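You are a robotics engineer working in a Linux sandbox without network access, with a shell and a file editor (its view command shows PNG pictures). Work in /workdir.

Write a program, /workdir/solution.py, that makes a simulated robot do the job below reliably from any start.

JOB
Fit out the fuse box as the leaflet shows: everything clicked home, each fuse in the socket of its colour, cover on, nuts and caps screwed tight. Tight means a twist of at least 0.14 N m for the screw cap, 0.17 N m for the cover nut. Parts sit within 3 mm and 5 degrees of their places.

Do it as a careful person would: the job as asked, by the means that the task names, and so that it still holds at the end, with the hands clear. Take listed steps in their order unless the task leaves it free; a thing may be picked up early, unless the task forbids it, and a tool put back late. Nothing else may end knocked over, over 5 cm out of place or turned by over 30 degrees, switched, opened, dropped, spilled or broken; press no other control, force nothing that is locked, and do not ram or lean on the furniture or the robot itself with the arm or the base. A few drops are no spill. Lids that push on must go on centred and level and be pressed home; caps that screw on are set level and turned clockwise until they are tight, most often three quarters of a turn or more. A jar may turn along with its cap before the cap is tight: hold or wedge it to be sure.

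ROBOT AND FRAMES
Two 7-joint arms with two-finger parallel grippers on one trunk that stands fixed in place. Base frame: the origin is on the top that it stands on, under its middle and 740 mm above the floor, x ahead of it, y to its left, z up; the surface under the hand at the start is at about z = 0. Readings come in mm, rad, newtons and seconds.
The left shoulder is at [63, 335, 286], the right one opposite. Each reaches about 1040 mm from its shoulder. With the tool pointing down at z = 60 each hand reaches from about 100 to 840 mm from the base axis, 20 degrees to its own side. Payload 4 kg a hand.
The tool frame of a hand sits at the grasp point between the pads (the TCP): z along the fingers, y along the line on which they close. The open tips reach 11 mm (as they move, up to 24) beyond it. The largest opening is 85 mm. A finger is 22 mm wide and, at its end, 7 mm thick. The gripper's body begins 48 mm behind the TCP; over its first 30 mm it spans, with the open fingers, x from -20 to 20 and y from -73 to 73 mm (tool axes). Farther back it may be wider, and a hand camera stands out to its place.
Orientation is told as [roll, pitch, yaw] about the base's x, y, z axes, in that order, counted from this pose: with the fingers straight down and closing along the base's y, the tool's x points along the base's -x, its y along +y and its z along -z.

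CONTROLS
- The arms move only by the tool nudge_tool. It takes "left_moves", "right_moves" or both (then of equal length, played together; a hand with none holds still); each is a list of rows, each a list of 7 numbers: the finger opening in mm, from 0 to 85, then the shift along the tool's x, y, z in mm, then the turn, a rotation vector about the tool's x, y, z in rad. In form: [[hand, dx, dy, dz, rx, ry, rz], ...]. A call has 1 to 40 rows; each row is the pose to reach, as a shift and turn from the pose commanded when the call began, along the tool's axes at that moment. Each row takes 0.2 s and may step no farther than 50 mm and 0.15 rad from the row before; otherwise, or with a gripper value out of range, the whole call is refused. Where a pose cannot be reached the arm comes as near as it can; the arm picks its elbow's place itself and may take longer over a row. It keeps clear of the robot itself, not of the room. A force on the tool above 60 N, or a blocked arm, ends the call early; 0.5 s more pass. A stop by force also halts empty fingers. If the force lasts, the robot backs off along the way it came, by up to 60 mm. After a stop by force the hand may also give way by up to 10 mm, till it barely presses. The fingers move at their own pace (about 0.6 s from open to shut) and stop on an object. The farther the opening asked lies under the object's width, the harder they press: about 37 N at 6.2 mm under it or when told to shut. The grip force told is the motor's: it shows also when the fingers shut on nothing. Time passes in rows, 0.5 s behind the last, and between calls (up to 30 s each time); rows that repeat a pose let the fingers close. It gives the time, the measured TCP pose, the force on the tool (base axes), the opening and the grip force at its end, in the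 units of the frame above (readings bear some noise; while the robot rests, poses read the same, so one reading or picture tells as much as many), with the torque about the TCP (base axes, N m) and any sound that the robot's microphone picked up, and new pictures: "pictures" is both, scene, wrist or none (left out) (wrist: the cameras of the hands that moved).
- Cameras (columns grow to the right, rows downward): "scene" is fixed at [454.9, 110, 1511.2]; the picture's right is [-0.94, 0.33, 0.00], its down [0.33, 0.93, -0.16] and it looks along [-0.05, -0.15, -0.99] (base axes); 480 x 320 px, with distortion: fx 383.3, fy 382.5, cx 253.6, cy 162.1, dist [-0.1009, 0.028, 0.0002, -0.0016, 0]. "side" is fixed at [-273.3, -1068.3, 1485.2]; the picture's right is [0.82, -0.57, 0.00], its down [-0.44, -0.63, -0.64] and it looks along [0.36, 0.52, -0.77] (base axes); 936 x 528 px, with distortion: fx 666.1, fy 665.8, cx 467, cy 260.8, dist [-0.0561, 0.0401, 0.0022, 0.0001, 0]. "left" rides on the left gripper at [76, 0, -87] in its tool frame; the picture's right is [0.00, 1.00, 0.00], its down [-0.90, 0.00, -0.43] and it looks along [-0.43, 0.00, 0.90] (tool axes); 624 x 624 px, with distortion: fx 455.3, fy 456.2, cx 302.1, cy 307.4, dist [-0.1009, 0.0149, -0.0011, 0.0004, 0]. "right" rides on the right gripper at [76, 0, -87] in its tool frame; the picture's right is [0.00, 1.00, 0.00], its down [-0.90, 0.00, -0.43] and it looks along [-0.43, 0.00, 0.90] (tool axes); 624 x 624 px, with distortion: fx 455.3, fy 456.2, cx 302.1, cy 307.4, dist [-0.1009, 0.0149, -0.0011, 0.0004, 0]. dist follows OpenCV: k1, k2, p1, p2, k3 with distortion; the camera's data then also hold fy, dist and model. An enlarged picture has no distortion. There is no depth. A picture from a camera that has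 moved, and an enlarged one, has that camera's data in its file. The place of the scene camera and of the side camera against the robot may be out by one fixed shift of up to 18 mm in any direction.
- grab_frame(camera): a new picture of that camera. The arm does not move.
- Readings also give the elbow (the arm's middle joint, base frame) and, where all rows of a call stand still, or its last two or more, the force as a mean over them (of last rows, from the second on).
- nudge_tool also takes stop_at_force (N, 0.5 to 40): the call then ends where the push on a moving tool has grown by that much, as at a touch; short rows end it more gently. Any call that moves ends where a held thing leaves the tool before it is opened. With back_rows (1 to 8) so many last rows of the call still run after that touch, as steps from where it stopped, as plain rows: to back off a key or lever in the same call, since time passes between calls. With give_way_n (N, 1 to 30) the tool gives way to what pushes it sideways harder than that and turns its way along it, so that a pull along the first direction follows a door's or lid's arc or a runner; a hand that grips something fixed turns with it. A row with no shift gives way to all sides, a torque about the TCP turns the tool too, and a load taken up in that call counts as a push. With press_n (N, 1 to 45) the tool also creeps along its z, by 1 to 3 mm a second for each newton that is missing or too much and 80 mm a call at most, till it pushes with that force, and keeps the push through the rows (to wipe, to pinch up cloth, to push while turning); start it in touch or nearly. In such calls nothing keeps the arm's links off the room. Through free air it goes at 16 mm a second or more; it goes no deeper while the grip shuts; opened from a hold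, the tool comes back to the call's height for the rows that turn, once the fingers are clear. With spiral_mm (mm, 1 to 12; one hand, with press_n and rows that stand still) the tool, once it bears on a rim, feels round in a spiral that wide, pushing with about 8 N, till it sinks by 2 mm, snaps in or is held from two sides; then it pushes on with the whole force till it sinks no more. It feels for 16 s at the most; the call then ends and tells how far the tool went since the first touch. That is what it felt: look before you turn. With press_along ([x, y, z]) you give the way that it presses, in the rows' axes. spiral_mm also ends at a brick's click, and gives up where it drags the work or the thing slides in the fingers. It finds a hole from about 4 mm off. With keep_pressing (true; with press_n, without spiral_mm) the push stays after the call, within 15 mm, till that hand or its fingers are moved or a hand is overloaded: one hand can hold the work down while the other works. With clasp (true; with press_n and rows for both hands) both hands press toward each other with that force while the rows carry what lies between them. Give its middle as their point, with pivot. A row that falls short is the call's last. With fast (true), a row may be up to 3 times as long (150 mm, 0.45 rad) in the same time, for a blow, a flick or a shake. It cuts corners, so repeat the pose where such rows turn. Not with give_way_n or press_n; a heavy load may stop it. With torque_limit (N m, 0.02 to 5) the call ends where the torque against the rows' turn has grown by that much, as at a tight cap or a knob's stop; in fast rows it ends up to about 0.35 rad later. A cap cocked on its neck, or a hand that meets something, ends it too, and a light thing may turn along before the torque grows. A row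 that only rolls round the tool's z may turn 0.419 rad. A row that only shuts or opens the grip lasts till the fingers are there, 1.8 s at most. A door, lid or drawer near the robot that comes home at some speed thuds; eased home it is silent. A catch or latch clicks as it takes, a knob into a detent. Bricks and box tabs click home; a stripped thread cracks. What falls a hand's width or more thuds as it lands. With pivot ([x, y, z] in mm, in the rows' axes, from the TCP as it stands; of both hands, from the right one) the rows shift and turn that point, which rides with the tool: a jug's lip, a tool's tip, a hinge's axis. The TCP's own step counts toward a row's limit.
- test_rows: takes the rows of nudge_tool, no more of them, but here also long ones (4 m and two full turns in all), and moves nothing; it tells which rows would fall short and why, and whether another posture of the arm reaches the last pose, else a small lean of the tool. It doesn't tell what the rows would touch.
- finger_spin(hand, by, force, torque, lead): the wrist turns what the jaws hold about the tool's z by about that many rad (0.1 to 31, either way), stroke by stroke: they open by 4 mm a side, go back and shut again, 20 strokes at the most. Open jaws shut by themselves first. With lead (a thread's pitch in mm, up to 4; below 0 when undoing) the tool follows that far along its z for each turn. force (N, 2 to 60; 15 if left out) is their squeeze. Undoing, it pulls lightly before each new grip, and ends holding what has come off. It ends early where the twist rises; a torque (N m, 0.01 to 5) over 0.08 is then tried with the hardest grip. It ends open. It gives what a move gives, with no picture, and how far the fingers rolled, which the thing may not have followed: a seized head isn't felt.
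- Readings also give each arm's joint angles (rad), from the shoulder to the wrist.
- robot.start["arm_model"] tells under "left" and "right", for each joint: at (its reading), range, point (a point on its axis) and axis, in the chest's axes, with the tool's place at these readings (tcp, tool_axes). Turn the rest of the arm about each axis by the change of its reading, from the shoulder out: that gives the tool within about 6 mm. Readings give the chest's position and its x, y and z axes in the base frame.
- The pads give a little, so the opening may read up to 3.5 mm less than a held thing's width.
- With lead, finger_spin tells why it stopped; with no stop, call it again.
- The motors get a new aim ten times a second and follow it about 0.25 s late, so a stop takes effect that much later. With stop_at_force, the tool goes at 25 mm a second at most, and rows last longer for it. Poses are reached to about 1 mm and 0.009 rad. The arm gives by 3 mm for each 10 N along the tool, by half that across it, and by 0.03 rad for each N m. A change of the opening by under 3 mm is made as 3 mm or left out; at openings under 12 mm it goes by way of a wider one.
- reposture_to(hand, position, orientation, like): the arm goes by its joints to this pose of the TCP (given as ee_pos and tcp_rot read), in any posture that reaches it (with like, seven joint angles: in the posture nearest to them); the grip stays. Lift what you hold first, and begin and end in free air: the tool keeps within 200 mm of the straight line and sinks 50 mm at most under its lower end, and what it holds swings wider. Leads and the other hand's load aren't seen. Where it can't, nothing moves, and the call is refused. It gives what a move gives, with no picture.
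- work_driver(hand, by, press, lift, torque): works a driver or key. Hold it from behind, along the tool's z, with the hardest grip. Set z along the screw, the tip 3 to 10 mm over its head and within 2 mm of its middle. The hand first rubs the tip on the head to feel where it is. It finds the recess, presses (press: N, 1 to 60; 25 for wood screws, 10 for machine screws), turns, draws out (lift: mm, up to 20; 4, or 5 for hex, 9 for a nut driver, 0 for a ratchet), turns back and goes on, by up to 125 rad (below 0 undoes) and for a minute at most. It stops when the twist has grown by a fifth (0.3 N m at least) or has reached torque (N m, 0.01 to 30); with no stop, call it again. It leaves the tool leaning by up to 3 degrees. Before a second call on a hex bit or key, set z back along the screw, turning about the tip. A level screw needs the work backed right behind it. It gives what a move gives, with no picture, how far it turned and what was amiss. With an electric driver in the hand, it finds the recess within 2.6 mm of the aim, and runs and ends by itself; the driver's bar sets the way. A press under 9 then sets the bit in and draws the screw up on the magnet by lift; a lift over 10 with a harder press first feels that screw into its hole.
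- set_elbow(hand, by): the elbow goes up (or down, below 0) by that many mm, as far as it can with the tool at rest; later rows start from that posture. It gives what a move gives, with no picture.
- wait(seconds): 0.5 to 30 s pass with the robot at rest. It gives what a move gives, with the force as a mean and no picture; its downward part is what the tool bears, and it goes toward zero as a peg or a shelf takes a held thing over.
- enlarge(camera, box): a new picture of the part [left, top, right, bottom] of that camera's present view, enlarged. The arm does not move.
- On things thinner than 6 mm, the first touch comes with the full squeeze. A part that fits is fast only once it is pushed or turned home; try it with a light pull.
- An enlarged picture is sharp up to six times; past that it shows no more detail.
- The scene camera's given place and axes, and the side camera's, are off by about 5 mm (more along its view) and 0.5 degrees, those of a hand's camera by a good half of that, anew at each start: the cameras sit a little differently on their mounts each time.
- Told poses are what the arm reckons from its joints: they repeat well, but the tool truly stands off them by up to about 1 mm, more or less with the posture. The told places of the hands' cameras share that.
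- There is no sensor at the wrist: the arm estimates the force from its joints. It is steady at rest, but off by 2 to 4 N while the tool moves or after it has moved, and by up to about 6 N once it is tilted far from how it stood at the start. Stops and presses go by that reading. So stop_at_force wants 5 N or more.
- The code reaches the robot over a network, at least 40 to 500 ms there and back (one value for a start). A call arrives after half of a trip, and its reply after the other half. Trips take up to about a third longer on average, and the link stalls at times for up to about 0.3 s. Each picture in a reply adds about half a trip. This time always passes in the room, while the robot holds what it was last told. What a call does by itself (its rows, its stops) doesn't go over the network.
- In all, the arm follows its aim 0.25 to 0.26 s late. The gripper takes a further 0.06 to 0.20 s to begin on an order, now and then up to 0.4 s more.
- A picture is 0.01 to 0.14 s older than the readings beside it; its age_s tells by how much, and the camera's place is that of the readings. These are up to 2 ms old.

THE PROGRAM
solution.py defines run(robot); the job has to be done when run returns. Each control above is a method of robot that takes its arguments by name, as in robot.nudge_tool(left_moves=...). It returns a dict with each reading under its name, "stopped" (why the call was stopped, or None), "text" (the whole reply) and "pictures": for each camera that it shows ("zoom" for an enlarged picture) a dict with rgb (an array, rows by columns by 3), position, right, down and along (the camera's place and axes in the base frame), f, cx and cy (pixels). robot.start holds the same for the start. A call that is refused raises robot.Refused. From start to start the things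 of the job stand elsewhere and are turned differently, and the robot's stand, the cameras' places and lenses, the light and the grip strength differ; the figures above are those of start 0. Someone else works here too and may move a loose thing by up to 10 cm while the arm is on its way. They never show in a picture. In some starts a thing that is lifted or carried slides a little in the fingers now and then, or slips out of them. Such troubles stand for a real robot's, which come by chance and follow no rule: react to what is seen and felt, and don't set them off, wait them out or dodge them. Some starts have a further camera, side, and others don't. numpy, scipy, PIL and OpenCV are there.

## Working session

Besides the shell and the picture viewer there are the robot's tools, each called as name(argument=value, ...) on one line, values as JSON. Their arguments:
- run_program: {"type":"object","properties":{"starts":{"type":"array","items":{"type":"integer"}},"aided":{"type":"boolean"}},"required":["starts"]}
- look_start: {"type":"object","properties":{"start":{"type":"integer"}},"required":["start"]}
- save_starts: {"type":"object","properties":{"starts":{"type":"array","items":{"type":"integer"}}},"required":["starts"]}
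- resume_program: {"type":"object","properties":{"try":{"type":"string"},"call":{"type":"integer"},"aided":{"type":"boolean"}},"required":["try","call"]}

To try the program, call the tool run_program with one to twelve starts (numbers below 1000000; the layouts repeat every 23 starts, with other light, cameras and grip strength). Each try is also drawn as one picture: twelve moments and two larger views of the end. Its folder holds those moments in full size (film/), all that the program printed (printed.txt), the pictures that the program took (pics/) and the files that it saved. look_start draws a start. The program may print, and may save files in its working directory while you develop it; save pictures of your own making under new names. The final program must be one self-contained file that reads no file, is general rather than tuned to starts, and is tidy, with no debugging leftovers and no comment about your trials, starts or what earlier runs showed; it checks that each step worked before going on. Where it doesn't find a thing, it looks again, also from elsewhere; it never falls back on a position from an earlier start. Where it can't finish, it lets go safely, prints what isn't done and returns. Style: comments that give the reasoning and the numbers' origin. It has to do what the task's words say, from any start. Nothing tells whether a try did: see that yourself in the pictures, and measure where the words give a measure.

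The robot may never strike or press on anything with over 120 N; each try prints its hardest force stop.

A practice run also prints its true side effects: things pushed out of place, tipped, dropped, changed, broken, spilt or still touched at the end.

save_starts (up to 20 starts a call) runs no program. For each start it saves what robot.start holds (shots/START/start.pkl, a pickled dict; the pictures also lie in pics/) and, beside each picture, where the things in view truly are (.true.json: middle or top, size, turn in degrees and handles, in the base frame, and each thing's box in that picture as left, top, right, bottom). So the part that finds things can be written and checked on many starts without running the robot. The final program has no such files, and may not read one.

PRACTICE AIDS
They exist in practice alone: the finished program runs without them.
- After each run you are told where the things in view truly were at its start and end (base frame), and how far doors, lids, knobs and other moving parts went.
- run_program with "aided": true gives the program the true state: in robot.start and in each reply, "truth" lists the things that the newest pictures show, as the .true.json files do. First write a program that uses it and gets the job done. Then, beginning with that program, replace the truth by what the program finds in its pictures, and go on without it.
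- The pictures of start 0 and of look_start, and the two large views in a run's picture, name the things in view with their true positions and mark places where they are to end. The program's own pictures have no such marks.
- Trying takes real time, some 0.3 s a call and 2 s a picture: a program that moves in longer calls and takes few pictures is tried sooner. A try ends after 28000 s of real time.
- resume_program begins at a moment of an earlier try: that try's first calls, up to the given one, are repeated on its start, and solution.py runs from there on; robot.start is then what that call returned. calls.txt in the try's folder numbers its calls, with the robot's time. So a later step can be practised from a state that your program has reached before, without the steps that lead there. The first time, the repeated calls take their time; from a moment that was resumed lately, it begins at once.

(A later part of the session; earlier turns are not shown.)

run_program(starts=[200,201,202,203,204,205,206,207,208,209])

```text
start 200: the program ran to its end; ended at 2934 s after 1020 calls; force stops 0; side effects: none; picture: runs/026_start200/film.png
truly, at the start (base frame, mm): bottle fuse middle [468.0, 45.0, 25.0], turned -124.0 degrees; bottle fuse middle [483.0, -146.0, 25.0], turned -94.0 degrees; bottle fuse middle [357.0, -264.0, 25.0], turned -85.0 degrees; bottle fuse middle [463.0, -225.0, 25.0], turned -65.0 degrees; fuse box cover middle [328.0, 601.0, 35.0], turned 159.0 degrees; screw cap middle [549.0, -68.0, 17.0], turned -134.0 degrees; screw cap middle [355.0, -207.0, 17.0], turned 137.0 degrees; screw cap middle [439.0, -303.0, 17.0], turned 79.0 degrees; screw cap middle [45.0, -74.0, 17.0], turned 80.0 degrees; main switch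 middle [250.0, -108.0, 18.0], turned -58.0 degrees; earth-leakage breaker middle [76.0, 188.0, 18.0], turned 27.0 degrees; staircase timer middle [133.0, 35.0, 18.0], turned -133.0 degrees; bell transformer middle [172.0, -228.0, 18.0], turned 65.0 degrees; neutral bar middle [284.0, -242.0, 7.0], turned -177.0 degrees; earth bar middle [277.0, 20.0, 7.0], turned 52.0 degrees; cable grommet middle [72.0, 426.0, 13.0], turned 55.0 degrees
truly, at the end (base frame, mm): bottle fuse middle [391.0, 302.0, 63.0], turned -124.0 degrees; bottle fuse middle [391.0, 244.0, 63.0], turned -124.0 degrees; bottle fuse middle [391.0, 186.0, 63.0], turned -85.0 degrees; bottle fuse middle [391.0, 128.0, 63.0], turned -65.0 degrees; fuse box cover middle [325.0, 215.0, 52.0], turned -90.0 degrees; screw cap middle [391.0, 302.0, 79.0], turned -114.0 degrees; screw cap middle [391.0, 186.0, 79.0], turned -128.0 degrees; screw cap middle [391.0, 128.0, 79.0], turned -177.0 degrees; screw cap middle [391.0, 244.0, 79.0], turned 158.0 degrees; main switch middle [275.0, 273.0, 57.0], turned -90.0 degrees; earth-leakage breaker middle [275.0, 234.0, 57.0], turned -90.0 degrees; staircase timer middle [275.0, 195.0, 55.0], turned -90.0 degrees; bell transformer middle [275.0, 156.0, 52.0], turned -90.0 degrees; neutral bar middle [275.0, 318.0, 30.0], turned 90.0 degrees; earth bar middle [275.0, 112.0, 30.0], turned -90.0 degrees; cable grommet middle [345.0, 273.0, 30.0], turned 133.0 degrees
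1020 END sim 2934 real 3845

start 201: the program ran to its end; ended at 2663 s after 887 calls; force stops 0; side effects: none; picture: runs/026_start201/film.png
truly, at the start (base frame, mm): bottle fuse middle [268.0, -141.0, 25.0], turned 103.0 degrees; bottle fuse middle [523.0, 27.0, 25.0], turned 169.0 degrees; bottle fuse middle [533.0, -90.0, 25.0], turned 137.0 degrees; bottle fuse middle [504.0, -40.0, 25.0], turned 150.0 degrees; fuse box cover middle [488.0, 558.0, 35.0], turned 152.0 degrees; screw cap middle [261.0, -40.0, 17.0], turned -7.0 degrees; screw cap middle [316.0, -322.0, 17.0], turned -112.0 degrees; screw cap middle [666.0, -121.0, 17.0], turned -87.0 degrees; screw cap middle [487.0, -266.0, 17.0], turned -5.0 degrees; main switch middle [367.0, -90.0, 18.0], turned -23.0 degrees; earth-leakage breaker middle [81.0, -162.0, 18.0], turned 98.0 degrees; staircase timer middle [604.0, -294.0, 18.0], turned 103.0 degrees; bell transformer middle [138.0, -20.0, 18.0], turned -133.0 degrees; neutral bar middle [218.0, -232.0, 7.0], turned 111.0 degrees; earth bar middle [349.0, -234.0, 7.0], turned -43.0 degrees; cable grommet middle [169.0, 332.0, 13.0], turned -14.0 degrees
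truly, at the end (base frame, mm): bottle fuse middle [441.0, 252.0, 63.0], turned 88.0 degrees; bottle fuse middle [441.0, 194.0, 63.0], turned 170.0 degrees; bottle fuse middle [441.0, 78.0, 63.0], turned 150.0 degrees; fuse box cover middle [376.0, 164.0, 52.0], turned -90.0 degrees; screw cap middle [261.0, -40.0, 17.0], turned -7.0 degrees; screw cap middle [316.0, -322.0, 17.0], turned -112.0 degrees; screw cap middle [666.0, -121.0, 17.0], turned -87.0 degrees; screw cap middle [487.0, -266.0, 17.0], turned -5.0 degrees; main switch middle [325.0, 223.0, 57.0], turned -89.0 degrees; earth-leakage breaker middle [325.0, 184.0, 57.0], turned -90.0 degrees; staircase timer middle [325.0, 145.0, 55.0], turned -90.0 degrees; bell transformer middle [325.0, 106.0, 52.0], turned -90.0 degrees; neutral bar middle [325.0, 268.0, 30.0], turned 90.0 degrees; earth bar middle [325.0, 62.0, 30.0], turned -90.0 degrees; cable grommet middle [395.0, 165.0, 30.0], turned 125.0 degrees; cable grommet middle [381.0, 186.0, 30.0], turned -103.0 degrees
885 Not done: nut, cap, cap, cap, cap
887 END sim 2663 real 4310 ['grommet', 'blue fuse', 'nut', 'nut']

start 202: the program ran to its end; ended at 2250 s after 680 calls; force stops 0; side effects: none; picture: runs/026_start202/film.png
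truly, at the start (base frame, mm): bottle fuse middle [381.0, -25.0, 25.0], turned 98.0 degrees; bottle fuse middle [170.0, -269.0, 25.0], turned 52.0 degrees; bottle fuse middle [333.0, -234.0, 25.0], turned -75.0 degrees; bottle fuse middle [223.0, -6.0, 25.0], turned 112.0 degrees; fuse box cover middle [414.0, 462.0, 35.0], turned -95.0 degrees; screw cap middle [525.0, -120.0, 17.0], turned -106.0 degrees; screw cap middle [589.0, -152.0, 17.0], turned 170.0 degrees; screw cap middle [628.0, -88.0, 17.0], turned 77.0 degrees; screw cap middle [498.0, -272.0, 17.0], turned 93.0 degrees; main switch middle [337.0, -112.0, 18.0], turned -168.0 degrees; earth-leakage breaker middle [164.0, 63.0, 18.0], turned 88.0 degrees; staircase timer middle [600.0, -301.0, 18.0], turned -35.0 degrees; bell transformer middle [128.0, -150.0, 18.0], turned -40.0 degrees; neutral bar middle [277.0, -213.0, 7.0], turned -26.0 degrees; earth bar middle [343.0, -385.0, 7.0], turned -121.0 degrees; cable grommet middle [188.0, 326.0, 13.0], turned -134.0 degrees
truly, at the end (base frame, mm): bottle fuse middle [441.0, 252.0, 63.0], turned 53.0 degrees; bottle fuse middle [441.0, 194.0, 63.0], turned 142.0 degrees; bottle fuse middle [441.0, 135.0, 63.0], turned -15.0 degrees; bottle fuse middle [441.0, 79.0, 63.0], turned 113.0 degrees; fuse box cover middle [375.0, 165.0, 52.0], turned -90.0 degrees; screw cap middle [441.0, 252.0, 79.0], turned -101.0 degrees; screw cap middle [441.0, 136.0, 79.0], turned 176.0 degrees; screw cap middle [441.0, 194.0, 79.0], turned 111.0 degrees; screw cap middle [441.0, 78.0, 79.0], turned 97.0 degrees; main switch middle [325.0, 223.0, 57.0], turned -90.0 degrees; earth-leakage breaker middle [325.0, 184.0, 57.0], turned -90.0 degrees; staircase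 timer middle [325.0, 145.0, 55.0], turned -90.0 degrees; bell transformer middle [325.0, 106.0, 52.0], turned -90.0 degrees; neutral bar middle [325.0, 268.0, 30.0], turned -90.0 degrees; earth bar middle [325.0, 62.0, 30.0], turned -90.0 degrees; cable grommet middle [395.0, 223.0, 30.0], turned 166.0 degrees
680 END sim 2249 real 3103

start 203: the program ran to its end; ended at 5900 s after 1719 calls; force stops 0; side effects: none; picture: runs/026_start203/film.png
truly, at the start (base frame, mm): bottle fuse middle [242.0, -221.0, 25.0], turned 2.0 degrees; bottle fuse middle [329.0, -275.0, 25.0], turned -147.0 degrees; bottle fuse middle [353.0, -225.0, 25.0], turned -124.0 degrees; bottle fuse middle [383.0, -271.0, 25.0], turned 179.0 degrees; fuse box cover middle [491.0, 370.0, 35.0], turned 70.0 degrees; screw cap middle [125.0, -163.0, 17.0], turned 7.0 degrees; screw cap middle [316.0, -538.0, 17.0], turned -153.0 degrees; screw cap middle [682.0, -294.0, 17.0], turned -18.0 degrees; screw cap middle [598.0, -477.0, 17.0], turned 81.0 degrees; main switch middle [557.0, -310.0, 18.0], turned 82.0 degrees; earth-leakage breaker middle [157.0, -393.0, 18.0], turned -174.0 degrees; staircase timer middle [420.0, -524.0, 18.0], turned -52.0 degrees; bell transformer middle [352.0, -377.0, 18.0], turned -129.0 degrees; neutral bar middle [500.0, -202.0, 7.0], turned 96.0 degrees; earth bar middle [171.0, -264.0, 7.0], turned 136.0 degrees; cable grommet middle [132.0, 178.0, 13.0], turned 104.0 degrees
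truly, at the end (base frame, mm): bottle fuse middle [441.0, 52.0, 63.0], turned 5.0 degrees; bottle fuse middle [441.0, -6.0, 63.0], turned -161.0 degrees; bottle fuse middle [441.0, -64.0, 63.0], turned -124.0 degrees; bottle fuse middle [441.0, -122.0, 63.0], turned -119.0 degrees; fuse box cover middle [375.0, -34.0, 52.0], turned -90.0 degrees; screw cap middle [290.0, 578.0, 17.0], turned -138.0 degrees; screw cap middle [316.0, -538.0, 17.0], turned -153.0 degrees; screw cap middle [441.0, 52.0, 79.0], turned -56.0 degrees; screw cap middle [598.0, -477.0, 17.0], turned 81.0 degrees; main switch middle [325.0, 23.0, 57.0], turned -90.0 degrees; earth-leakage breaker middle [325.0, -16.0, 57.0], turned -90.0 degrees; staircase timer middle [325.0, -55.0, 55.0], turned -90.0 degrees; bell transformer middle [325.0, -94.0, 52.0], turned -90.0 degrees; neutral bar middle [325.0, 68.0, 30.0], turned 90.0 degrees; earth bar middle [325.0, -138.0, 30.0], turned -90.0 degrees; cable grommet middle [395.0, -35.0, 30.0], turned 82.0 degrees
1721 tolist(),
                                    orientation=angles.tolist(), like=q.tolist())
  File "solution.py", line 2144, in call
    if _tm.time() - _S['t0'] > LIMIT: raise RuntimeError('time limit')
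                                      ^^^^^^^^^^^^^^^^^^^^^^^^^^^^^^^^
RuntimeError: time limit

1721 END sim 5900 real 8501 ['cover', 'nut', 'nut']

start 204: the program ran to its end; ended at 2868 s after 827 calls; force stops 0; side effects: none; picture: runs/026_start204/film.png
truly, at the start (base frame, mm): bottle fuse middle [309.0, -629.0, 25.0], turned -88.0 degrees; bottle fuse middle [139.0, -403.0, 25.0], turned 10.0 degrees; bottle fuse middle [-32.0, -379.0, 25.0], turned 62.0 degrees; bottle fuse middle [382.0, -471.0, 25.0], turned -90.0 degrees; fuse box cover middle [271.0, 212.0, 35.0], turned -71.0 degrees; screw cap middle [358.0, -362.0, 17.0], turned 176.0 degrees; screw cap middle [517.0, -461.0, 17.0], turned 93.0 degrees; screw cap middle [225.0, -673.0, 17.0], turned 146.0 degrees; screw cap middle [226.0, -546.0, 17.0], turned -84.0 degrees; main switch middle [127.0, -509.0, 38.0], turned -90.0 degrees; earth-leakage breaker middle [227.0, -419.0, 18.0], turned 166.0 degrees; staircase timer middle [133.0, -682.0, 18.0], turned 109.0 degrees; bell transformer middle [400.0, -678.0, 18.0], turned 158.0 degrees; neutral bar middle [-33.0, -541.0, 7.0], turned -154.0 degrees; earth bar middle [-29.0, -256.0, 7.0], turned 119.0 degrees; cable grommet middle [-100.0, -71.0, 13.0], turned 165.0 degrees
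truly, at the end (base frame, mm): bottle fuse middle [291.0, -98.0, 63.0], turned -58.0 degrees; bottle fuse middle [291.0, -156.0, 63.0], turned 91.0 degrees; bottle fuse middle [291.0, -214.0, 63.0], turned -121.0 degrees; bottle fuse middle [291.0, -272.0, 63.0], turned -75.0 degrees; fuse box cover middle [225.0, -186.0, 52.0], turned -90.0 degrees; screw cap middle [291.0, -98.0, 79.0], turned -117.0 degrees; screw cap middle [291.0, -214.0, 79.0], turned 82.0 degrees; screw cap middle [291.0, -272.0, 79.0], turned -168.0 degrees; screw cap middle [291.0, -156.0, 79.0], turned -4.0 degrees; main switch middle [175.0, -127.0, 57.0], turned -90.0 degrees; earth-leakage breaker middle [175.0, -166.0, 57.0], turned -90.0 degrees; staircase timer middle [175.0, -205.0, 55.0], turned -90.0 degrees; bell transformer middle [175.0, -244.0, 52.0], turned -90.0 degrees; neutral bar middle [175.0, -82.0, 30.0], turned -91.0 degrees; earth bar middle [175.0, -288.0, 30.0], turned -90.0 degrees; cable grommet middle [245.0, -185.0, 30.0], turned -29.0 degrees
827 END sim 2868 real 4065

start 205: the program ran to its end; ended at 3727 s after 1158 calls; force stops 3, the hardest at 60 N; side effects: none; picture: runs/026_start205/film.png
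truly, at the start (base frame, mm): bottle fuse middle [599.0, -430.0, 25.0], turned 10.0 degrees; bottle fuse middle [474.0, -445.0, 25.0], turned 176.0 degrees; bottle fuse middle [508.0, -57.0, 25.0], turned -123.0 degrees; bottle fuse middle [191.0, -2.0, 25.0], turned -177.0 degrees; fuse box cover middle [373.0, 406.0, 35.0], turned -98.0 degrees; screw cap middle [133.0, -14.0, 17.0], turned -161.0 degrees; screw cap middle [231.0, -109.0, 17.0], turned -150.0 degrees; screw cap middle [534.0, -194.0, 17.0], turned 32.0 degrees; screw cap middle [537.0, -312.0, 17.0], turned 169.0 degrees; main switch middle [332.0, -406.0, 18.0], turned 170.0 degrees; earth-leakage breaker middle [189.0, -343.0, 18.0], turned 26.0 degrees; staircase timer middle [311.0, -287.0, 18.0], turned -120.0 degrees; bell transformer middle [330.0, -194.0, 34.0], turned -88.0 degrees; neutral bar middle [363.0, -116.0, 7.0], turned 104.0 degrees; earth bar middle [121.0, -98.0, 7.0], turned -120.0 degrees; cable grommet middle [178.0, 107.0, 13.0], turned -1.0 degrees
truly, at the end (base frame, mm): bottle fuse middle [441.0, 152.0, 63.0], turned 26.0 degrees; bottle fuse middle [441.0, 94.0, 63.0], turned -124.0 degrees; bottle fuse middle [441.0, 36.0, 63.0], turned -108.0 degrees; bottle fuse middle [441.0, -22.0, 63.0], turned 152.0 degrees; fuse box cover middle [375.0, 65.0, 52.0], turned -90.0 degrees; screw cap middle [441.0, 94.0, 79.0], turned 123.0 degrees; screw cap middle [441.0, 152.0, 79.0], turned -9.0 degrees; screw cap middle [441.0, 36.0, 79.0], turned 78.0 degrees; screw cap middle [441.0, -22.0, 79.0], turned -140.0 degrees; main switch middle [325.0, 123.0, 57.0], turned -89.0 degrees; earth-leakage breaker middle [325.0, 84.0, 57.0], turned -90.0 degrees; staircase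 timer middle [325.0, 45.0, 55.0], turned -90.0 degrees; bell transformer middle [325.0, 6.0, 52.0], turned -90.0 degrees; neutral bar middle [325.0, 168.0, 30.0], turned 90.0 degrees; cable grommet middle [395.0, 123.0, 30.0], turned -16.0 degrees; cable grommet middle [395.0, 7.0, 30.0], turned 133.0 degrees
1158 END sim 3727 real 5295

start 206: the program ran to its end; ended at 5710 s after 1581 calls; force stops 0; side effects: none; picture: runs/026_start206/film.png
truly, at the start (base frame, mm): bottle fuse middle [510.0, 86.0, 25.0], turned -40.0 degrees; bottle fuse middle [211.0, 75.0, 25.0], turned -56.0 degrees; bottle fuse middle [182.0, -208.0, 25.0], turned 78.0 degrees; bottle fuse middle [505.0, 154.0, 25.0], turned -106.0 degrees; fuse box cover middle [415.0, 502.0, 35.0], turned -99.0 degrees; screw cap middle [175.0, -143.0, 17.0], turned -175.0 degrees; screw cap middle [656.0, -95.0, 17.0], turned -127.0 degrees; screw cap middle [537.0, -266.0, 17.0], turned -122.0 degrees; screw cap middle [464.0, -356.0, 17.0], turned 42.0 degrees; main switch middle [338.0, -247.0, 18.0], turned -105.0 degrees; earth-leakage breaker middle [309.0, -123.0, 18.0], turned -86.0 degrees; staircase timer middle [631.0, -311.0, 18.0], turned 95.0 degrees; bell transformer middle [152.0, -26.0, 18.0], turned -129.0 degrees; neutral bar middle [565.0, -127.0, 7.0], turned -171.0 degrees; earth bar middle [184.0, 158.0, 7.0], turned -131.0 degrees; cable grommet middle [251.0, 695.0, 13.0], turned -42.0 degrees
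truly, at the end (base frame, mm): bottle fuse middle [441.0, 252.0, 63.0], turned 110.0 degrees; bottle fuse middle [441.0, 194.0, 63.0], turned -112.0 degrees; bottle fuse middle [442.0, 136.0, 63.0], turned 13.0 degrees; bottle fuse middle [441.0, 78.0, 63.0], turned -134.0 degrees; fuse box cover middle [370.0, 112.0, 77.0], turned -98.0 degrees; screw cap middle [441.0, 252.0, 79.0], turned -156.0 degrees; screw cap middle [220.0, -99.0, 17.0], turned -150.0 degrees; screw cap middle [537.0, -266.0, 17.0], turned -122.0 degrees; screw cap middle [464.0, -356.0, 17.0], turned 42.0 degrees; main switch middle [325.0, 223.0, 57.0], turned -90.0 degrees; earth-leakage breaker middle [325.0, 184.0, 57.0], turned -90.0 degrees; staircase timer middle [325.0, 146.0, 55.0], turned -90.0 degrees; bell transformer middle [325.0, 107.0, 52.0], turned -90.0 degrees; neutral bar middle [325.0, 268.0, 30.0], turned -90.0 degrees; earth bar middle [325.0, 62.0, 30.0], turned -91.0 degrees; cable grommet middle [395.0, 107.0, 30.0], turned -128.0 degrees
1583 options))
                ~~~~~~~~~~~~~~~~~~~~~^^^^^^^^^^^^^^^^^^^^^^^^^^^^^^^^^^^^^^^^^^^^
  File "solution.py", line 2144, in call
    if _tm.time() - _S['t0'] > LIMIT: raise RuntimeError('time limit')
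                                      ^^^^^^^^^^^^^^^^^^^^^^^^^^^^^^^^
RuntimeError: time limit

1583 END sim 5710 real 8500 ['cover', 'nut']

start 207: the program ran to its end; ended at 2403 s after 774 calls; force stops 0; side effects: none; picture: runs/026_start207/film.png
truly, at the start (base frame, mm): bottle fuse middle [518.0, -553.0, 25.0], turned -115.0 degrees; bottle fuse middle [341.0, -336.0, 25.0], turned 7.0 degrees; bottle fuse middle [427.0, -522.0, 25.0], turned 135.0 degrees; bottle fuse middle [226.0, -461.0, 25.0], turned 143.0 degrees; fuse box cover middle [380.0, 267.0, 35.0], turned -90.0 degrees; screw cap middle [534.0, -198.0, 17.0], turned 4.0 degrees; screw cap middle [304.0, -253.0, 17.0], turned 141.0 degrees; screw cap middle [375.0, -271.0, 17.0], turned 158.0 degrees; screw cap middle [517.0, -368.0, 17.0], turned -155.0 degrees; main switch middle [325.0, -406.0, 38.0], turned -105.0 degrees; earth-leakage breaker middle [337.0, -534.0, 18.0], turned 85.0 degrees; staircase timer middle [677.0, -311.0, 18.0], turned -161.0 degrees; bell transformer middle [182.0, -281.0, 18.0], turned -60.0 degrees; neutral bar middle [194.0, -160.0, 7.0], turned -126.0 degrees; earth bar middle [205.0, -51.0, 7.0], turned -73.0 degrees; cable grommet middle [129.0, 8.0, 13.0], turned -136.0 degrees
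truly, at the end (base frame, mm): bottle fuse middle [441.0, 52.0, 63.0], turned -84.0 degrees; bottle fuse middle [441.0, -6.0, 63.0], turned 21.0 degrees; bottle fuse middle [441.0, -64.0, 63.0], turned 166.0 degrees; bottle fuse middle [441.0, -122.0, 63.0], turned 144.0 degrees; fuse box cover middle [375.0, -35.0, 52.0], turned -90.0 degrees; screw cap middle [441.0, 52.0, 79.0], turned 37.0 degrees; screw cap middle [441.0, -6.0, 79.0], turned 147.0 degrees; screw cap middle [441.0, -64.0, 79.0], turned 164.0 degrees; screw cap middle [441.0, -122.0, 79.0], turned -127.0 degrees; main switch middle [325.0, 23.0, 57.0], turned -90.0 degrees; earth-leakage breaker middle [325.0, -16.0, 57.0], turned -90.0 degrees; staircase timer middle [325.0, -54.0, 55.0], turned -90.0 degrees; bell transformer middle [325.0, -94.0, 52.0], turned -90.0 degrees; neutral bar middle [325.0, 68.0, 30.0], turned 90.0 degrees; earth bar middle [325.0, -138.0, 30.0], turned 90.0 degrees; cable grommet middle [395.0, 23.0, 30.0], turned 149.0 degrees
774 END sim 2403 real 3580

start 208: the program ran to its end; ended at 4602 s after 1499 calls; force stops 0; side effects: none; picture: runs/026_start208/film.png
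truly, at the start (base frame, mm): bottle fuse middle [477.0, -1.0, 25.0], turned -14.0 degrees; bottle fuse middle [552.0, -402.0, 25.0], turned 10.0 degrees; bottle fuse middle [270.0, -346.0, 25.0], turned -57.0 degrees; bottle fuse middle [234.0, -238.0, 25.0], turned 129.0 degrees; fuse box cover middle [334.0, 345.0, 35.0], turned -98.0 degrees; screw cap middle [470.0, -251.0, 17.0], turned -18.0 degrees; screw cap middle [543.0, -245.0, 17.0], turned -65.0 degrees; screw cap middle [291.0, -255.0, 17.0], turned 175.0 degrees; screw cap middle [618.0, -273.0, 17.0], turned 108.0 degrees; main switch middle [162.0, -415.0, 18.0], turned -24.0 degrees; earth-leakage breaker middle [118.0, -64.0, 18.0], turned 179.0 degrees; staircase timer middle [473.0, -492.0, 18.0], turned -67.0 degrees; bell transformer middle [47.0, -171.0, 18.0], turned 97.0 degrees; neutral bar middle [480.0, -383.0, 7.0], turned -71.0 degrees; earth bar middle [149.0, -202.0, 7.0], turned 177.0 degrees; cable grommet middle [73.0, 250.0, 13.0], turned 44.0 degrees
truly, at the end (base frame, mm): bottle fuse middle [477.0, -1.0, 25.0], turned -14.0 degrees; bottle fuse middle [552.0, -402.0, 25.0], turned 10.0 degrees; bottle fuse middle [270.0, -346.0, 25.0], turned -57.0 degrees; bottle fuse middle [234.0, -238.0, 25.0], turned 129.0 degrees; fuse box cover middle [334.0, 345.0, 35.0], turned -98.0 degrees; screw cap middle [470.0, -251.0, 17.0], turned -18.0 degrees; screw cap middle [543.0, -245.0, 17.0], turned -65.0 degrees; screw cap middle [291.0, -255.0, 17.0], turned 175.0 degrees; screw cap middle [618.0, -273.0, 17.0], turned 108.0 degrees; main switch middle [275.0, 73.0, 57.0], turned -90.0 degrees; earth-leakage breaker middle [275.0, 34.0, 57.0], turned -90.0 degrees; staircase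 timer middle [338.0, -40.0, 58.0], turned 52.0 degrees; bell transformer middle [47.0, -171.0, 18.0], turned 97.0 degrees; neutral bar middle [321.0, 181.0, 14.0], turned 87.0 degrees; earth bar middle [275.0, -88.0, 30.0], turned -90.0 degrees; cable grommet middle [345.0, 73.0, 30.0], turned 106.0 degrees
1497 Not done: bell transformer, green fuse, red fuse, blue fuse, yellow fuse, cover, nut, nut, cap, cap, cap, cap
1499 END sim 4602 real 7037 ['grommet', 'neutral bar', 'timer', 'bell transformer']

start 209: the program ran to its end; ended at 2241 s after 709 calls; force stops 0; side effects: none; picture: runs/026_start209/film.png
truly, at the start (base frame, mm): bottle fuse middle [504.0, -26.0, 25.0], turned -26.0 degrees; bottle fuse middle [148.0, -168.0, 25.0], turned -166.0 degrees; bottle fuse middle [489.0, -400.0, 25.0], turned -65.0 degrees; bottle fuse middle [676.0, -199.0, 25.0], turned 155.0 degrees; fuse box cover middle [397.0, 393.0, 35.0], turned -90.0 degrees; screw cap middle [266.0, -241.0, 17.0], turned -90.0 degrees; screw cap middle [419.0, -396.0, 17.0], turned 107.0 degrees; screw cap middle [347.0, -191.0, 17.0], turned 153.0 degrees; screw cap middle [373.0, -299.0, 17.0], turned 15.0 degrees; main switch middle [289.0, -464.0, 18.0], turned -82.0 degrees; earth-leakage breaker middle [59.0, -114.0, 18.0], turned -36.0 degrees; staircase timer middle [273.0, -337.0, 18.0], turned 7.0 degrees; bell transformer middle [262.0, -138.0, 18.0], turned 1.0 degrees; neutral bar middle [542.0, -236.0, 7.0], turned -166.0 degrees; earth bar middle [149.0, 25.0, 7.0], turned -42.0 degrees; cable grommet middle [131.0, 395.0, 13.0], turned -103.0 degrees
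truly, at the end (base frame, mm): bottle fuse middle [441.0, 152.0, 63.0], turned -27.0 degrees; bottle fuse middle [441.0, 94.0, 63.0], turned -166.0 degrees; bottle fuse middle [442.0, 36.0, 63.0], turned -5.0 degrees; bottle fuse middle [442.0, -22.0, 63.0], turned -175.0 degrees; fuse box cover middle [376.0, 64.0, 52.0], turned -90.0 degrees; screw cap middle [441.0, 94.0, 79.0], turned -26.0 degrees; screw cap middle [441.0, -22.0, 79.0], turned 156.0 degrees; screw cap middle [441.0, 152.0, 79.0], turned -177.0 degrees; screw cap middle [441.0, 36.0, 79.0], turned 108.0 degrees; main switch middle [325.0, 123.0, 57.0], turned -90.0 degrees; earth-leakage breaker middle [325.0, 84.0, 57.0], turned -90.0 degrees; staircase timer middle [325.0, 45.0, 55.0], turned -90.0 degrees; bell transformer middle [325.0, 6.0, 52.0], turned -90.0 degrees; neutral bar middle [325.0, 168.0, 30.0], turned 90.0 degrees; earth bar middle [325.0, -38.0, 30.0], turned -90.0 degrees; cable grommet middle [395.0, 7.0, 30.0], turned -59.0 degrees
709 END sim 2241 real 3095
```

```bash
cd /workdir; for n in 202 204 207 209 200 205; do echo == $n; grep -E "PRINT|!!|COCKED|refused" runs/026_start$n/log.txt | grep -v "rose to the torque" | grep -v "force on the tool changed" | cut -c1-170; done; grep -h "crown pressed" runs/026_start20[05]/log.txt | awk '{printf "%s %s; ", $5, $NF}'; echo;  grep -h "crown touched" runs/026_start20[05]/log.txt | awk '{printf "%s; ", $5}'; grep -c "crown pressed\|felt" runs/026_start20[2479]/log.txt
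```

```text
== 202
  96  328.4    !! nudge_tool stopped in row 5 (right hand): it sank and bears again, or is held from two sides; the commanded pose is now the measured one snap
 162  467.7    !! nudge_tool stopped in row 5 (right hand): it sank and bears again, or is held from two sides; the commanded pose is now the measured one snap
 346  897.2    !! nudge_tool stopped in row 5 (right hand): it sank and bears again, or is held from two sides; the commanded pose is now the measured one snap
 680 2249.4 PRINT END sim 2249 real 3103 
== 204
 100  301.7    !! nudge_tool stopped in row 5 (left hand): it sank and bears again, or is held from two sides; the commanded pose is now the measured one snap
 120  347.8    !! nudge_tool stopped in row 4 (left hand): the held thing left the tool; the commanded pose is now the measured one snap
 120  347.8 PRINT grommet: the grommet slipped out of the fingers
 188  628.7    refused: it found no way there; nothing moved
 216  700.1    !! nudge_tool stopped in row 5 (left hand): it sank and bears again, or is held from two sides; the commanded pose is now the measured one snap
 261  813.7    !! nudge_tool stopped in row 5 (right hand): it sank and bears again, or is held from two sides; the commanded pose is now the measured one snap
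 270  833.7    refused: it found no way there; nothing moved
 304  914.7    !! nudge_tool stopped in row 5 (left hand): it sank and bears again, or is held from two sides; the commanded pose is now the measured one snap
 350 1060.1 PRINT earth-leakage breaker: the earth-leakage breaker isn't where it was
 454 1371.0    refused: it found no way there; nothing moved
 455 1371.0    refused: it found no way there; nothing moved
 456 1371.0    refused: it found no way there; nothing moved
 457 1371.0    refused: it found no way there; nothing moved
 476 1425.1    !! nudge_tool stopped in row 4 (left hand): the held thing left the tool; the commanded pose is now the measured one thud
 476 1425.1 PRINT bell transformer: the bell transformer slipped out of the fingers
 827 2867.7 PRINT END sim 2868 real 4065 
== 207
  39  189.8    refused: it found no way there; nothing moved
 106  321.0    !! nudge_tool stopped in row 5 (right hand): it sank and bears again, or is held from two sides; the commanded pose is now the measured one snap
 275  667.7    refused: it found no way there; nothing moved
 317  758.5    refused: it found no way there; nothing moved
 355  845.3 PRINT bell transformer: the bell transformer has been moved
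 402 1040.2    !! nudge_tool stopped in row 5 (right hand): it sank and bears again, or is held from two sides; the commanded pose is now the measured one snap
 480 1167.4 PRINT yellow fuse: the yellow fuse isn't where it was
 774 2403.2 PRINT END sim 2403 real 3580 
== 209
  56  233.0    !! nudge_tool stopped in row 5 (right hand): it sank and bears again, or is held from two sides; the commanded pose is now the measured one snap
 147  398.6    refused: it found no way there; nothing moved
 172  456.6    !! nudge_tool stopped in row 5 (right hand): it sank and bears again, or is held from two sides; the commanded pose is now the measured one snap
 191  499.3    refused: it found no way there; nothing moved
 214  554.6    !! nudge_tool stopped in row 5 (left hand): it sank and bears again, or is held from two sides; the commanded pose is now the measured one snap
 709 2241.0 PRINT END sim 2241 real 3095 
== 200
 236  578.0    !! nudge_tool stopped in row 5 (left hand): it sank and bears again, or is held from two sides; the commanded pose is now the measured one None
 312  761.6    !! nudge_tool stopped in row 5 (right hand): it sank and bears again, or is held from two sides; the commanded pose is now the measured one None
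 320  773.2    !! nudge_tool stopped in row 5 (right hand): it sank and bears again, or is held from two sides; the commanded pose is now the measured one None
 328  784.2    !! nudge_tool stopped in row 5 (right hand): it sank and bears again, or is held from two sides; the commanded pose is now the measured one None
 329  785.1 PRINT neutral bar: the neutral bar doesn't go in
 385  899.5    refused: it found no way there; nothing moved
 573 1327.5    !! nudge_tool stopped in row 5 (right hand): it sank and bears again, or is held from two sides; the commanded pose is now the measured one None
 785 1693.5 COCKED
 787 1762.9    !! finger_spin it has come off its thread and is still held None
 788 1763.7 PRINT nut: the nut doesn't tighten as it should
 873 2257.2 COCKED
 875 2310.3    !! finger_spin it has come off its thread and is still held None
 876 2311.1 PRINT cap: the cap doesn't tighten as it should
1020 2934.0 PRINT END sim 2934 real 3845 
== 205
 124  356.1    !! nudge_tool stopped in row 5 (right hand): it sank and bears again, or is held from two sides; the commanded pose is now the measured one None
 165  469.1 PRINT earth bar: the earth bar has been moved
 200  559.6    refused: it found no way there; nothing moved
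 224  617.2    !! nudge_tool stopped in row 5 (left hand): it sank and bears again, or is held from two sides; the commanded pose is now the measured one None
 287  760.3    !! nudge_tool stopped in row 5 (left hand): it sank and bears again, or is held from two sides; the commanded pose is now the measured one None
 325  853.6 PRINT main switch: the main switch isn't where it was
 333  884.8    refused: it found no way there; nothing moved
 338  895.5 PRINT main switch: the main switch isn't where it was
 349  929.7 PRINT main switch: the main switch isn't where it was
 362  977.0 PRINT main switch: the main switch isn't where it was
 374 1028.6 PRINT main switch: the main switch isn't where it was
 385 1077.5 PRINT main switch: the main switch isn't where it was
 401 1132.9 PRINT main switch: the main switch isn't where it was
 420 1201.8    refused: it found no way there; nothing moved
 422 1205.8    refused: it found no way there; nothing moved
 535 1475.9 PRINT timer: the timer isn't where it was
 810 2016.0 COCKED
 813 2119.8 PRINT nut: the nut doesn't tighten as it should
 814 2121.3    !! nudge_tool stopped in row 4 (right hand): the held thing left the tool; the commanded pose is now the measured one None
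 829 2167.6    !! nudge_tool stopped in row 2 (left hand): the force on the tool passed its limit at 60 N (the readings are from after the stop); the commanded pose is no
 829 2167.6 PRINT nut: the left hand fell short of its aim (stopped in row 2 (left hand): the force on the tool passed its limit at 60 N (the readings are from after the 
 830 2168.8    !! nudge_tool stopped in row 3 (left hand): the held thing left the tool; the commanded pose is now the measured one None
 842 2211.2    !! nudge_tool stopped in row 3 (left hand): the held thing left the tool; the commanded pose is now the measured one None
 842 2211.2 PRINT nut: the nut slipped out of the fingers
 855 2251.7    !! nudge_tool stopped in row 3 (left hand): the held thing left the tool; the commanded pose is now the measured one None
 855 2251.7 PRINT nut: the nut slipped out of the fingers
 868 2291.4    !! nudge_tool stopped in row 3 (left hand): the held thing left the tool; the commanded pose is now the measured one None
 868 2291.4 PRINT nut: the nut slipped out of the fingers
 881 2336.9    !! nudge_tool stopped in row 3 (left hand): the held thing left the tool; the commanded pose is now the measured one None
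 881 2336.9 PRINT nut: the nut slipped out of the fingers
 894 2378.5    !! nudge_tool stopped in row 3 (left hand): the held thing left the tool; the commanded pose is now the measured one None
 894 2378.5 PRINT nut: the nut slipped out of the fingers
 907 2425.4    !! nudge_tool stopped in row 2 (left hand): the force on the tool passed its limit at 60 N (the readings are from after the stop); the commanded pose is no
 907 2425.4 PRINT nut: the left hand fell short of its aim (stopped in row 2 (left hand): the force on the tool passed its limit at 60 N (the readings are from after the 
 908 2426.6    !! nudge_tool stopped in row 3 (left hand): the held thing left the tool; the commanded pose is now the measured one None
 920 2470.9    !! nudge_tool stopped in row 2 (left hand): the force on the tool passed its limit at 60 N (the readings are from after the stop); the commanded pose is no
 920 2470.9 PRINT nut: the left hand fell short of its aim (stopped in row 2 (left hand): the force on the tool passed its limit at 60 N (the readings are from after the 
 921 2472.1    !! nudge_tool stopped in row 3 (left hand): the held thing left the tool; the commanded pose is now the measured one None
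 933 2518.8    !! nudge_tool stopped in row 3 (left hand): the held thing left the tool; the commanded pose is now the measured one None
 933 2518.8 PRINT nut: the nut slipped out of the fingers
 954 2580.3    !! nudge_tool stopped in row 5 (left hand): it sank and bears again, or is held from two sides; the commanded pose is now the measured one None
1027 3056.2 COCKED
1029 3134.2    !! finger_spin it has come off its thread and is still held None
1030 3135.2 PRINT cap: the cap doesn't tighten as it should
1158 3727.2 PRINT END sim 3727 real 5295 
0.6 True; 0.1 True; 0.5 True; 0.1 True; 0.2 True; -0.4 True; -0.4 True; -0.6 True; -0.8 True; -0.1 True; 0.1 True; -0.2 True; 0.7 True; 0.5 True; -0.5 True; -0.3 True; -0.8 True; -0.5 True; 
1.9; 1.6; 1.8; 1.5; 1.5; 0.9; 0.7; 1.2; 0.9; 1.4; 1.3; 1.4; 1.7; 1.8; 0.9; 1.2; 0.6; 1.1; runs/026_start202/log.txt:0
runs/026_start204/log.txt:0
runs/026_start207/log.txt:0
runs/026_start209/log.txt:0
```

```bash
cd /workdir; awk '$1>=104 && $1<=160' runs/026_start204/log.txt | cut -c1-170; cd tmp; python rec.py 026_start204 116 123 | cut -c1-260
```

```text
 107  314.1    check [ 0.3  0.2 -0.3] 0.000 support 0.65 ['1.00', '1.00']
 107  314.1 STEP grommet real 797 cpu 104 MB 287
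 107  314.1   plan left final lean 0 0 opening 41.0 cost 13.0 15.1
 111  325.6    close look (array([-0.2, -0.3,  0. ]), 'up 1.0 quality 0.63', 2, '')
 113  329.7    shown 1.00 of 1.00
 113  329.7    last look [ 0.4  0.2 -0. ] 0.000 support 0.65
 120  347.8    !! nudge_tool stopped in row 4 (left hand): the held thing left the tool; the commanded pose is now the measured one snap
 120  347.8 PRINT grommet: the grommet slipped out of the fingers
 127  359.2    fallen grommet (array([58.2, 20.3, 29. ]), array([ 0.01, -0.2 ,  0.98]), 'quality 0.77')
 127  359.2    found grommet [ 246. -243.   29.] up 1.0 quality 0.77 []
 127  359.2   plan left [500. 220.   0.] lean 12 15 opening 33.0 cost 37.4 22.1
 129  393.6    close look (array([-0.3,  0.2, -2.9]), 'up -1.0 quality 0.69', 3, 'FREE')
 129  393.6   plan left [ -67. -140.   12.] lean 41 45 opening 41.0 cost 31.9 80.6
 133  434.3    close look (array([ 0.4, -0.5,  2. ]), 'up 1.0 quality 0.79', 4, 'FREE')
 133  434.3   plan left [500. 220.   0.] lean 16 15 opening 41.0 cost 27.7 22.1
 135  468.5    close look (array([-1. ,  0.7,  6.5]), 'up 1.0 quality 0.75', 4, 'FREE')
 137  488.7    shown 1.00 of 1.00
 137  488.7    last look [ 1.1  0.2 -0. ] 0.001 support 0.57
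 146  506.2   plan left final lean 0 0 opening 41.0 cost 9.3 17.5
 149  511.0    close look (array([-0.2, -1.3,  0. ]), 'up 1.0 quality 0.65', 1, '')
 151  514.0    shown 1.00 of 1.00
 151  514.0    last look [ 0.3 -0.1 -0.1] 0.000 support 0.68
 158  526.6    held [-0.87 -0.01  2.51] [0. 0. 0.] support 0.45
 158  526.6    box [ 0.38 -0.63  0.26] support 0.45
116 nudge left {'left_moves': '4 rows last [0.0, -0.27, -0.33, -110.04, -0.0, -0.0, -0.0]'} 
      t 335.0 pos [-93.9, 106.4, 142.8] rot [0.002, 0.0, -1.833] F [-2.4, -1.3, 1.0] open 24.9 36.7 | None None
117 repos left {'position': [4.35, 136.84, 167.56], 'orientation': [0.34, 0.15, -2.28]} 
      t 339.0 pos [4.0, 137.1, 167.9] rot [0.346, 0.152, -2.279] F [-2.0, -1.4, 1.3] open 24.9 36.8 | None None
118 repos left {'position': [122.15, -24.92, 290.27], 'orientation': [0.03, -0.25, -1.16]} 
      t 341.5 pos [122.3, -25.6, 290.6] rot [0.028, -0.253, -1.166] F [-1.0, -0.3, 1.2] open 24.3 37.2 | None None
119 repos left {'position': [245.84, -243.1, 159.4], 'orientation': [-0.0, -0.0, 0.27]} 
      t 345.9 pos [246.2, -243.4, 158.7] rot [-0.001, -0.002, 0.27] F [-1.5, -0.2, 0.8] open 24.3 36.8 | None None
120 nudge left {'left_moves': '4 rows last [0.0, -0.0, -0.0, 94.6, -0.0, 0.0, 0.0]'} 
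      t 347.8 pos [245.1, -242.8, 67.1] rot [-0.001, -0.002, 0.269] F [-1.6, -0.8, 1.9] open 0.0 22.3 | stopped in row 4 (left hand): the held thing left the tool; the commanded pose is now the measured one snap
121 nudge left {'left_moves': '1 rows last [10.0, 0.0, 0.0, 0.0, 0.0, 0.0, 0.0]'} 
      t 349.1 pos [245.1, -242.6, 67.6] rot [-0.001, -0.002, 0.269] F [-1.6, -1.0, 1.4] open 10.1 0.0 | None None
122 nudge left {'left_moves': '4 rows last [10.0, -0.05, 0.19, -90.5, -0.0, -0.0, -0.0]'} 
      t 350.7 pos [246.0, -242.3, 158.3] rot [-0.001, -0.002, 0.269] F [-2.2, -0.8, 0.2] open 10.1 0.1 | None None
123 repos left {'position': [263.16, -192.03, 336.24], 'orientation': [0.13, 0.23, 1.1]} 
      t 353.4 pos [263.3, -192.4, 336.7] rot [0.127, 0.225, 1.101] F [-1.1, 0.4, 0.2] open 10.1 0.1 | None None
```

```bash
cd /workdir; awk '$1>=316 && $1<=440' runs/026_start205/log.txt | cut -c1-170; cat tmp/vw.py tmp/zv.py tmp/vt.py tmp/rv.py
```

```text
 320  845.2   plan left [620. 420.   0.] lean 45 45 opening 61.0 cost 10.7 17.9
 324  853.6    close look None
 325  853.6 PRINT main switch: the main switch isn't where it was
 330  866.9    fallen main switch None
 332  884.8    found main switch [622. 421.  18.] up -0.0 quality 0.85 ['main switch']
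 332  884.8   plan left [620. 420.   0.] lean 45 45 opening 61.0 cost 14.2 19.7
 333  884.8    refused: it found no way there; nothing moved
 337  895.5    close look None
 338  895.5 PRINT main switch: the main switch isn't where it was
 343  914.6    fallen main switch None
 345  921.5    found main switch [622. 421.  18.] up -0.0 quality 0.88 ['main switch']
 345  921.5   plan left [620. 420.   0.] lean 45 45 opening 61.0 cost 14.9 16.2
 348  929.7    close look None
 349  929.7 PRINT main switch: the main switch isn't where it was
 355  951.2    fallen main switch None
 357  965.4    found main switch [622. 421.  18.] up 0.0 quality 0.84 ['main switch']
 357  965.4   plan left [620. 420.   0.] lean 45 45 opening 61.0 cost 16.6 18.6
 361  977.0    close look (array([  9.6, -11.6,  23. ]), 'up -0.0 quality 0.00', 2, '')
 362  977.0 PRINT main switch: the main switch isn't where it was
 368 1004.8    fallen main switch None
 370 1019.4    found main switch [622. 421.  18.] up -0.0 quality 0.85 ['main switch']
 370 1019.4   plan left [620. 420.   0.] lean 45 45 opening 61.0 cost 17.8 16.9
 373 1028.6    close look (array([ 38.9, -14.5, -26.3]), 'up -0.1 quality 0.29', 2, 'FREE')
 374 1028.6 PRINT main switch: the main switch isn't where it was
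 379 1053.3    fallen main switch None
 381 1068.0    found main switch [622. 421.  18.] up 0.0 quality 0.84 ['main switch']
 381 1068.0   plan left [620. 420.   0.] lean 45 45 opening 61.0 cost 18.2 18.1
 384 1077.5    close look (array([ 9.1, -9.8, 23. ]), 'up 0.0 quality 0.00', 2, '')
 385 1077.5 PRINT main switch: the main switch isn't where it was
 390 1100.7    fallen main switch None
 392 1107.5    found main switch [622. 421.  18.] up -0.0 quality 0.86 ['main switch']
 392 1107.5   plan left [640. 500.   0.] lean 30 60 opening 61.0 cost 7.3 29.9
 396 1119.4    close look (array([-0.2, -0.4,  0. ]), 'up -0.0 quality 0.67', 2, '')
 396 1119.4   plan left [620. 420.   0.] lean 45 45 opening 61.0 cost 15.9 17.6
 400 1132.9    close look (array([18.3, -4.3,  0. ]), 'up -0.0 quality 0.29', 3, '')
 401 1132.9 PRINT main switch: the main switch isn't where it was
 407 1164.5    fallen main switch None
 409 1175.9    found main switch [622. 421.  18.] up -0.0 quality 0.87 ['main switch']
 409 1175.9   plan left [640. 500.   0.] lean 30 60 opening 61.0 cost 7.3 29.8
 413 1187.7    close look (array([-0.2, -0.5, -0. ]), 'up -0.0 quality 0.61', 2, '')
 415 1193.3    shown 1.00 of 1.00
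 415 1193.3    last look [ 0.5 -0.5 -0.3] 0.007 support 0.69
 420 1201.8    refused: it found no way there; nothing moved
 422 1205.8    refused: it found no way there; nothing moved
 429 1224.7   plan left final lean 0 0 opening 61.0 cost 6.8 5.0
 433 1234.9    close look (array([-0.1, -0. , -0.1]), 'up 1.0 quality 0.79', 1, '')
 435 1237.7    shown 1.00 of 1.00
 435 1237.7    last look [ 0.3 -0.2 -0.1] 0.001 support 0.58
"""views from a recorded run, with the run's calibration (parsed from printed.txt)"""
import re
from vt import *
from rec import load, pic
class Run:
    def __init__(s, run):
        s.rec=load(run); s.new=int(run[:3])>18; import os; f=f'/workdir/runs/{run}/log.txt'; s.text=open(f if os.path.exists(f) else f'/workdir/runs/{run}/printed.txt').read(); s.cam={h:Camera() for h in HANDS}; s.box={}
        for m in re.finditer(r'(\d+) +[\d.]+ +mount \[(.*?)\] \[(.*?)\] box \[(.*?)\]',s.text.split('EXTRA')[0]):
            h=s.rec[int(m[1])][1]['camera']; f=lambda t:np.array(t.split(),float)
            s.cam[h].mount=pose(f(m[2]),Rotation.from_rotvec(f(m[3])/1000).as_matrix()); s.box[h]=f(m[4])
        for i,(n,k,r) in enumerate(s.rec[:40]):
            if n=='grab_frame': s.view(i)
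    def tool(s,i,h=None):
        h=h or s.rec[i][1]['camera']
        while isinstance(s.rec[i][2],str) or h+'_ee_pos' not in s.rec[i][2]: i-=1
        r=s.rec[i][2]; return pose(r[h+'_ee_pos'],rpy(r[h+'_tcp_rot'])), r[h+'_opening']
    def view(s,i):
        h=s.rec[i][1]['camera']; T,o=s.tool(i)
        return View(s.pic(i),s.cam[h],balls_at(T,hand_balls(o)))
    def pic(s,i):
        h=s.rec[i][1]['camera']; p=pic(s.rec[i][2],h)
        if s.new: p['position']=placed(s.tool(i)[0],(inverse(s.tool(0,h)[0])@camera_pose(s.rec[0][2]['pictures'][h]))[:3,3])
        return p
def crop(v,things,centre,half=100,k=3,others=()):
    im=draw(v,things,k); u=(v.project(centre)*k).astype(int); im=cv2.copyMakeBorder(im,*[half*k]*4,cv2.BORDER_CONSTANT)
    return im[u[1]:u[1]+2*half*k,u[0]:u[0]+2*half*k]
from vw import *
import ast
def zoomview(R,i):
    """view for the enlarge call after grab_frame i"""
    h=R.rec[i][1]['camera']; p=pic(R.rec[i+1][2],'zoom'); p['position']=R.pic(i)['position']; p.setdefault('fy',p['f']); p['dist']=[0.]*5
    cam=Camera(); cam.mount=R.cam[h].mount; cam.wood_tints=list(R.cam[h].wood_tints)*3
    v=View(p,cam,np.zeros((0,4))); return v
def sets(run):
    R=Run(run); out={}
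    for m in re.finditer(r'POSE (.*?) (\d) (\[\[.*\]\])',R.text): out[m[1],int(m[2])]=dict(T=np.array(ast.literal_eval(m[3])),calls=[],R=R)
    for m in re.finditer(r'(\d+) +[\d.]+ VIEW (.*?) (\d) ',R.text): out[m[2],int(m[3])]['calls'].append(int(m[1]))
    return {k:v for k,v in out.items() if v['calls']}
K={k.name:k for k in KINDS}
if __name__=='__main__':
    S={**sets('021_start13'),**sets('021_start3')}; ims=[]
    for key,s in S.items():
        if not any(a in key[0] for a in sys.argv[1:]): continue
        vs=[s['R'].view(i) for i in s['calls']]; sh=K[key[0]].shape
        T,sup=fit_edges(vs,sh,s['T'],np.array([5,5,2,.1,.1,.3]),12); print(key,sup,placed(T,sh.centre),T[:3,2])
        for i in s['calls']:
            z=zoomview(s['R'],i); 
            ims.append(cv2.resize(draw(z,[Thing(sh,T)],1,False)[150:-150,150:-150],(260,260),interpolation=cv2.INTER_AREA))
    print(z.size,z.focal); sheet(ims,4)
import sys,pickle,json,time
sys.path.insert(0,'/workdir/tmp')
from sol import *
from builtins import print
np.set_printoptions(precision=2,suppress=True,linewidth=170)
def rpy(r): return Rotation.from_euler('xyz',r).as_matrix()@TOOL_DOWN
def handballs(p,R,op):
    b=hand_balls(op); return np.c_[placed(pose(p,R),b[:,:3]),b[:,3]]
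def startview(n,h,cam=None):
    st=pickle.load(open(f'/workdir/shots/{n}/start.pkl','rb'))
    return View(st['pictures'][h],cam or Camera(),handballs(st[h+'_ee_pos'],rpy(st[h+'_tcp_rot']),85))
def shotview(s,cam=None): return View(s['pic'],cam or Camera(),handballs(*s['pose'],s['opening']))
PAL=np.array([[0,0,255],[0,255,0],[255,0,0],[0,220,255],[0,0,0],[255,255,255],[120,0,120]])
def classim(v):
    im=(v.maps[:7,...,None]/100*PAL[:,None,None]).max(0); im[v.wood]=np.maximum(im[v.wood],[20,50,70]); return im.astype(np.uint8)
def draw(v,things,k=1,mask=True):
    im=np.clip(v.smooth[:,:,::-1]/SHADES,0,255).astype(np.uint8).copy()
    if mask:
        c,_=cv2.findContours(v.blocked,cv2.RETR_LIST,cv2.CHAIN_APPROX_NONE); cv2.drawContours(im,c,-1,(0,255,0),1)
    im=cv2.resize(im,None,fx=k,fy=k,interpolation=cv2.INTER_CUBIC)
    for t in things:
        P=placed(t.T,t.shape.outline(placed(inverse(t.T),v.eye))[0]); P=P[v.unhidden(P,things)]
        for u in ((v.project(P)+.5)*k-.5).round().astype(int): im[max(u[1],0):u[1]+1+(k>1 or v.focal[0]>900)*(1+(v.focal[0]>900)),max(u[0],0):u[0]+1+(k>1 or v.focal[0]>900)*(1+(v.focal[0]>900))]=(255,0,255)
        if hasattr(t,'kind'): u=(v.project(t.centre)*k).astype(int); cv2.putText(im,'%s %.2f'%(t.kind.name[:9],t.quality),(int(u[0])-20,int(u[1])-14*k),0,.42,(255,255,0),1)
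    return im
def sheet(ims,nc,sz=None,out='/workdir/tmp/m.png'):
    if sz: ims=[cv2.resize(i,(sz,sz),interpolation=cv2.INTER_AREA) for i in ims]
    ims=list(ims)+[ims[0]*0]*(-len(ims)%nc); cv2.imwrite(out,np.vstack([np.hstack(ims[i:i+nc]) for i in range(0,len(ims),nc)]))
import sys; sys.path.insert(0,'/workdir/tmp')
from rec import *
# rv.py run call call ... -> tmp/m.png
rec=load(sys.argv[1]); ims=[]
for c in map(int,sys.argv[2:]):
    r=rec[c][2]; cam=list(r['pictures'])[0]; im=pic(r,cam)['rgb'][:,:,::-1].copy(); im=cv2.resize(im,(624,624)); cv2.putText(im,str(c),(5,20),0,.7,(0,255,255),2); ims.append(im)
nc=min(len(ims),2 if len(ims)<5 else 3)
if nc==3: ims=[cv2.resize(i,(480,480),interpolation=cv2.INTER_AREA) for i in ims]
ims+= [ims[0]*0]*(-len(ims)%nc); cv2.imwrite('/workdir/tmp/m.png',np.vstack([np.hstack(ims[i:i+nc]) for i in range(0,len(ims),nc)]))
```

```bash
cd /workdir/tmp; awk '$1>=295 && $1<=320' ../runs/026_start205/log.txt | cut -c1-150; python rv.py 026_start205 324 337 348 361 396 400
```

```text
 300  781.9    check [-0.6  0.5  1.8] 0.005 support 0.65 ['0.62', '0.37']
 304  792.3    felt 14.0
 306  794.9 STEP main switch real 1657 cpu 202 MB 287
 306  794.9   plan left [653. 439.  18.] lean 15 15 opening 61.0 cost 5.4 36.1
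 309  819.5    close look (array([ 0.7, -0.5,  0.1]), 'up 0.0 quality 0.64', 2, '')
 311  825.3    shown 1.00 of 1.00
 311  825.3    last look [ 0.4 -0.8  0.1] 0.003 support 0.79
 320  845.2   plan left [620. 420.   0.] lean 45 45 opening 61.0 cost 10.7 17.9
```

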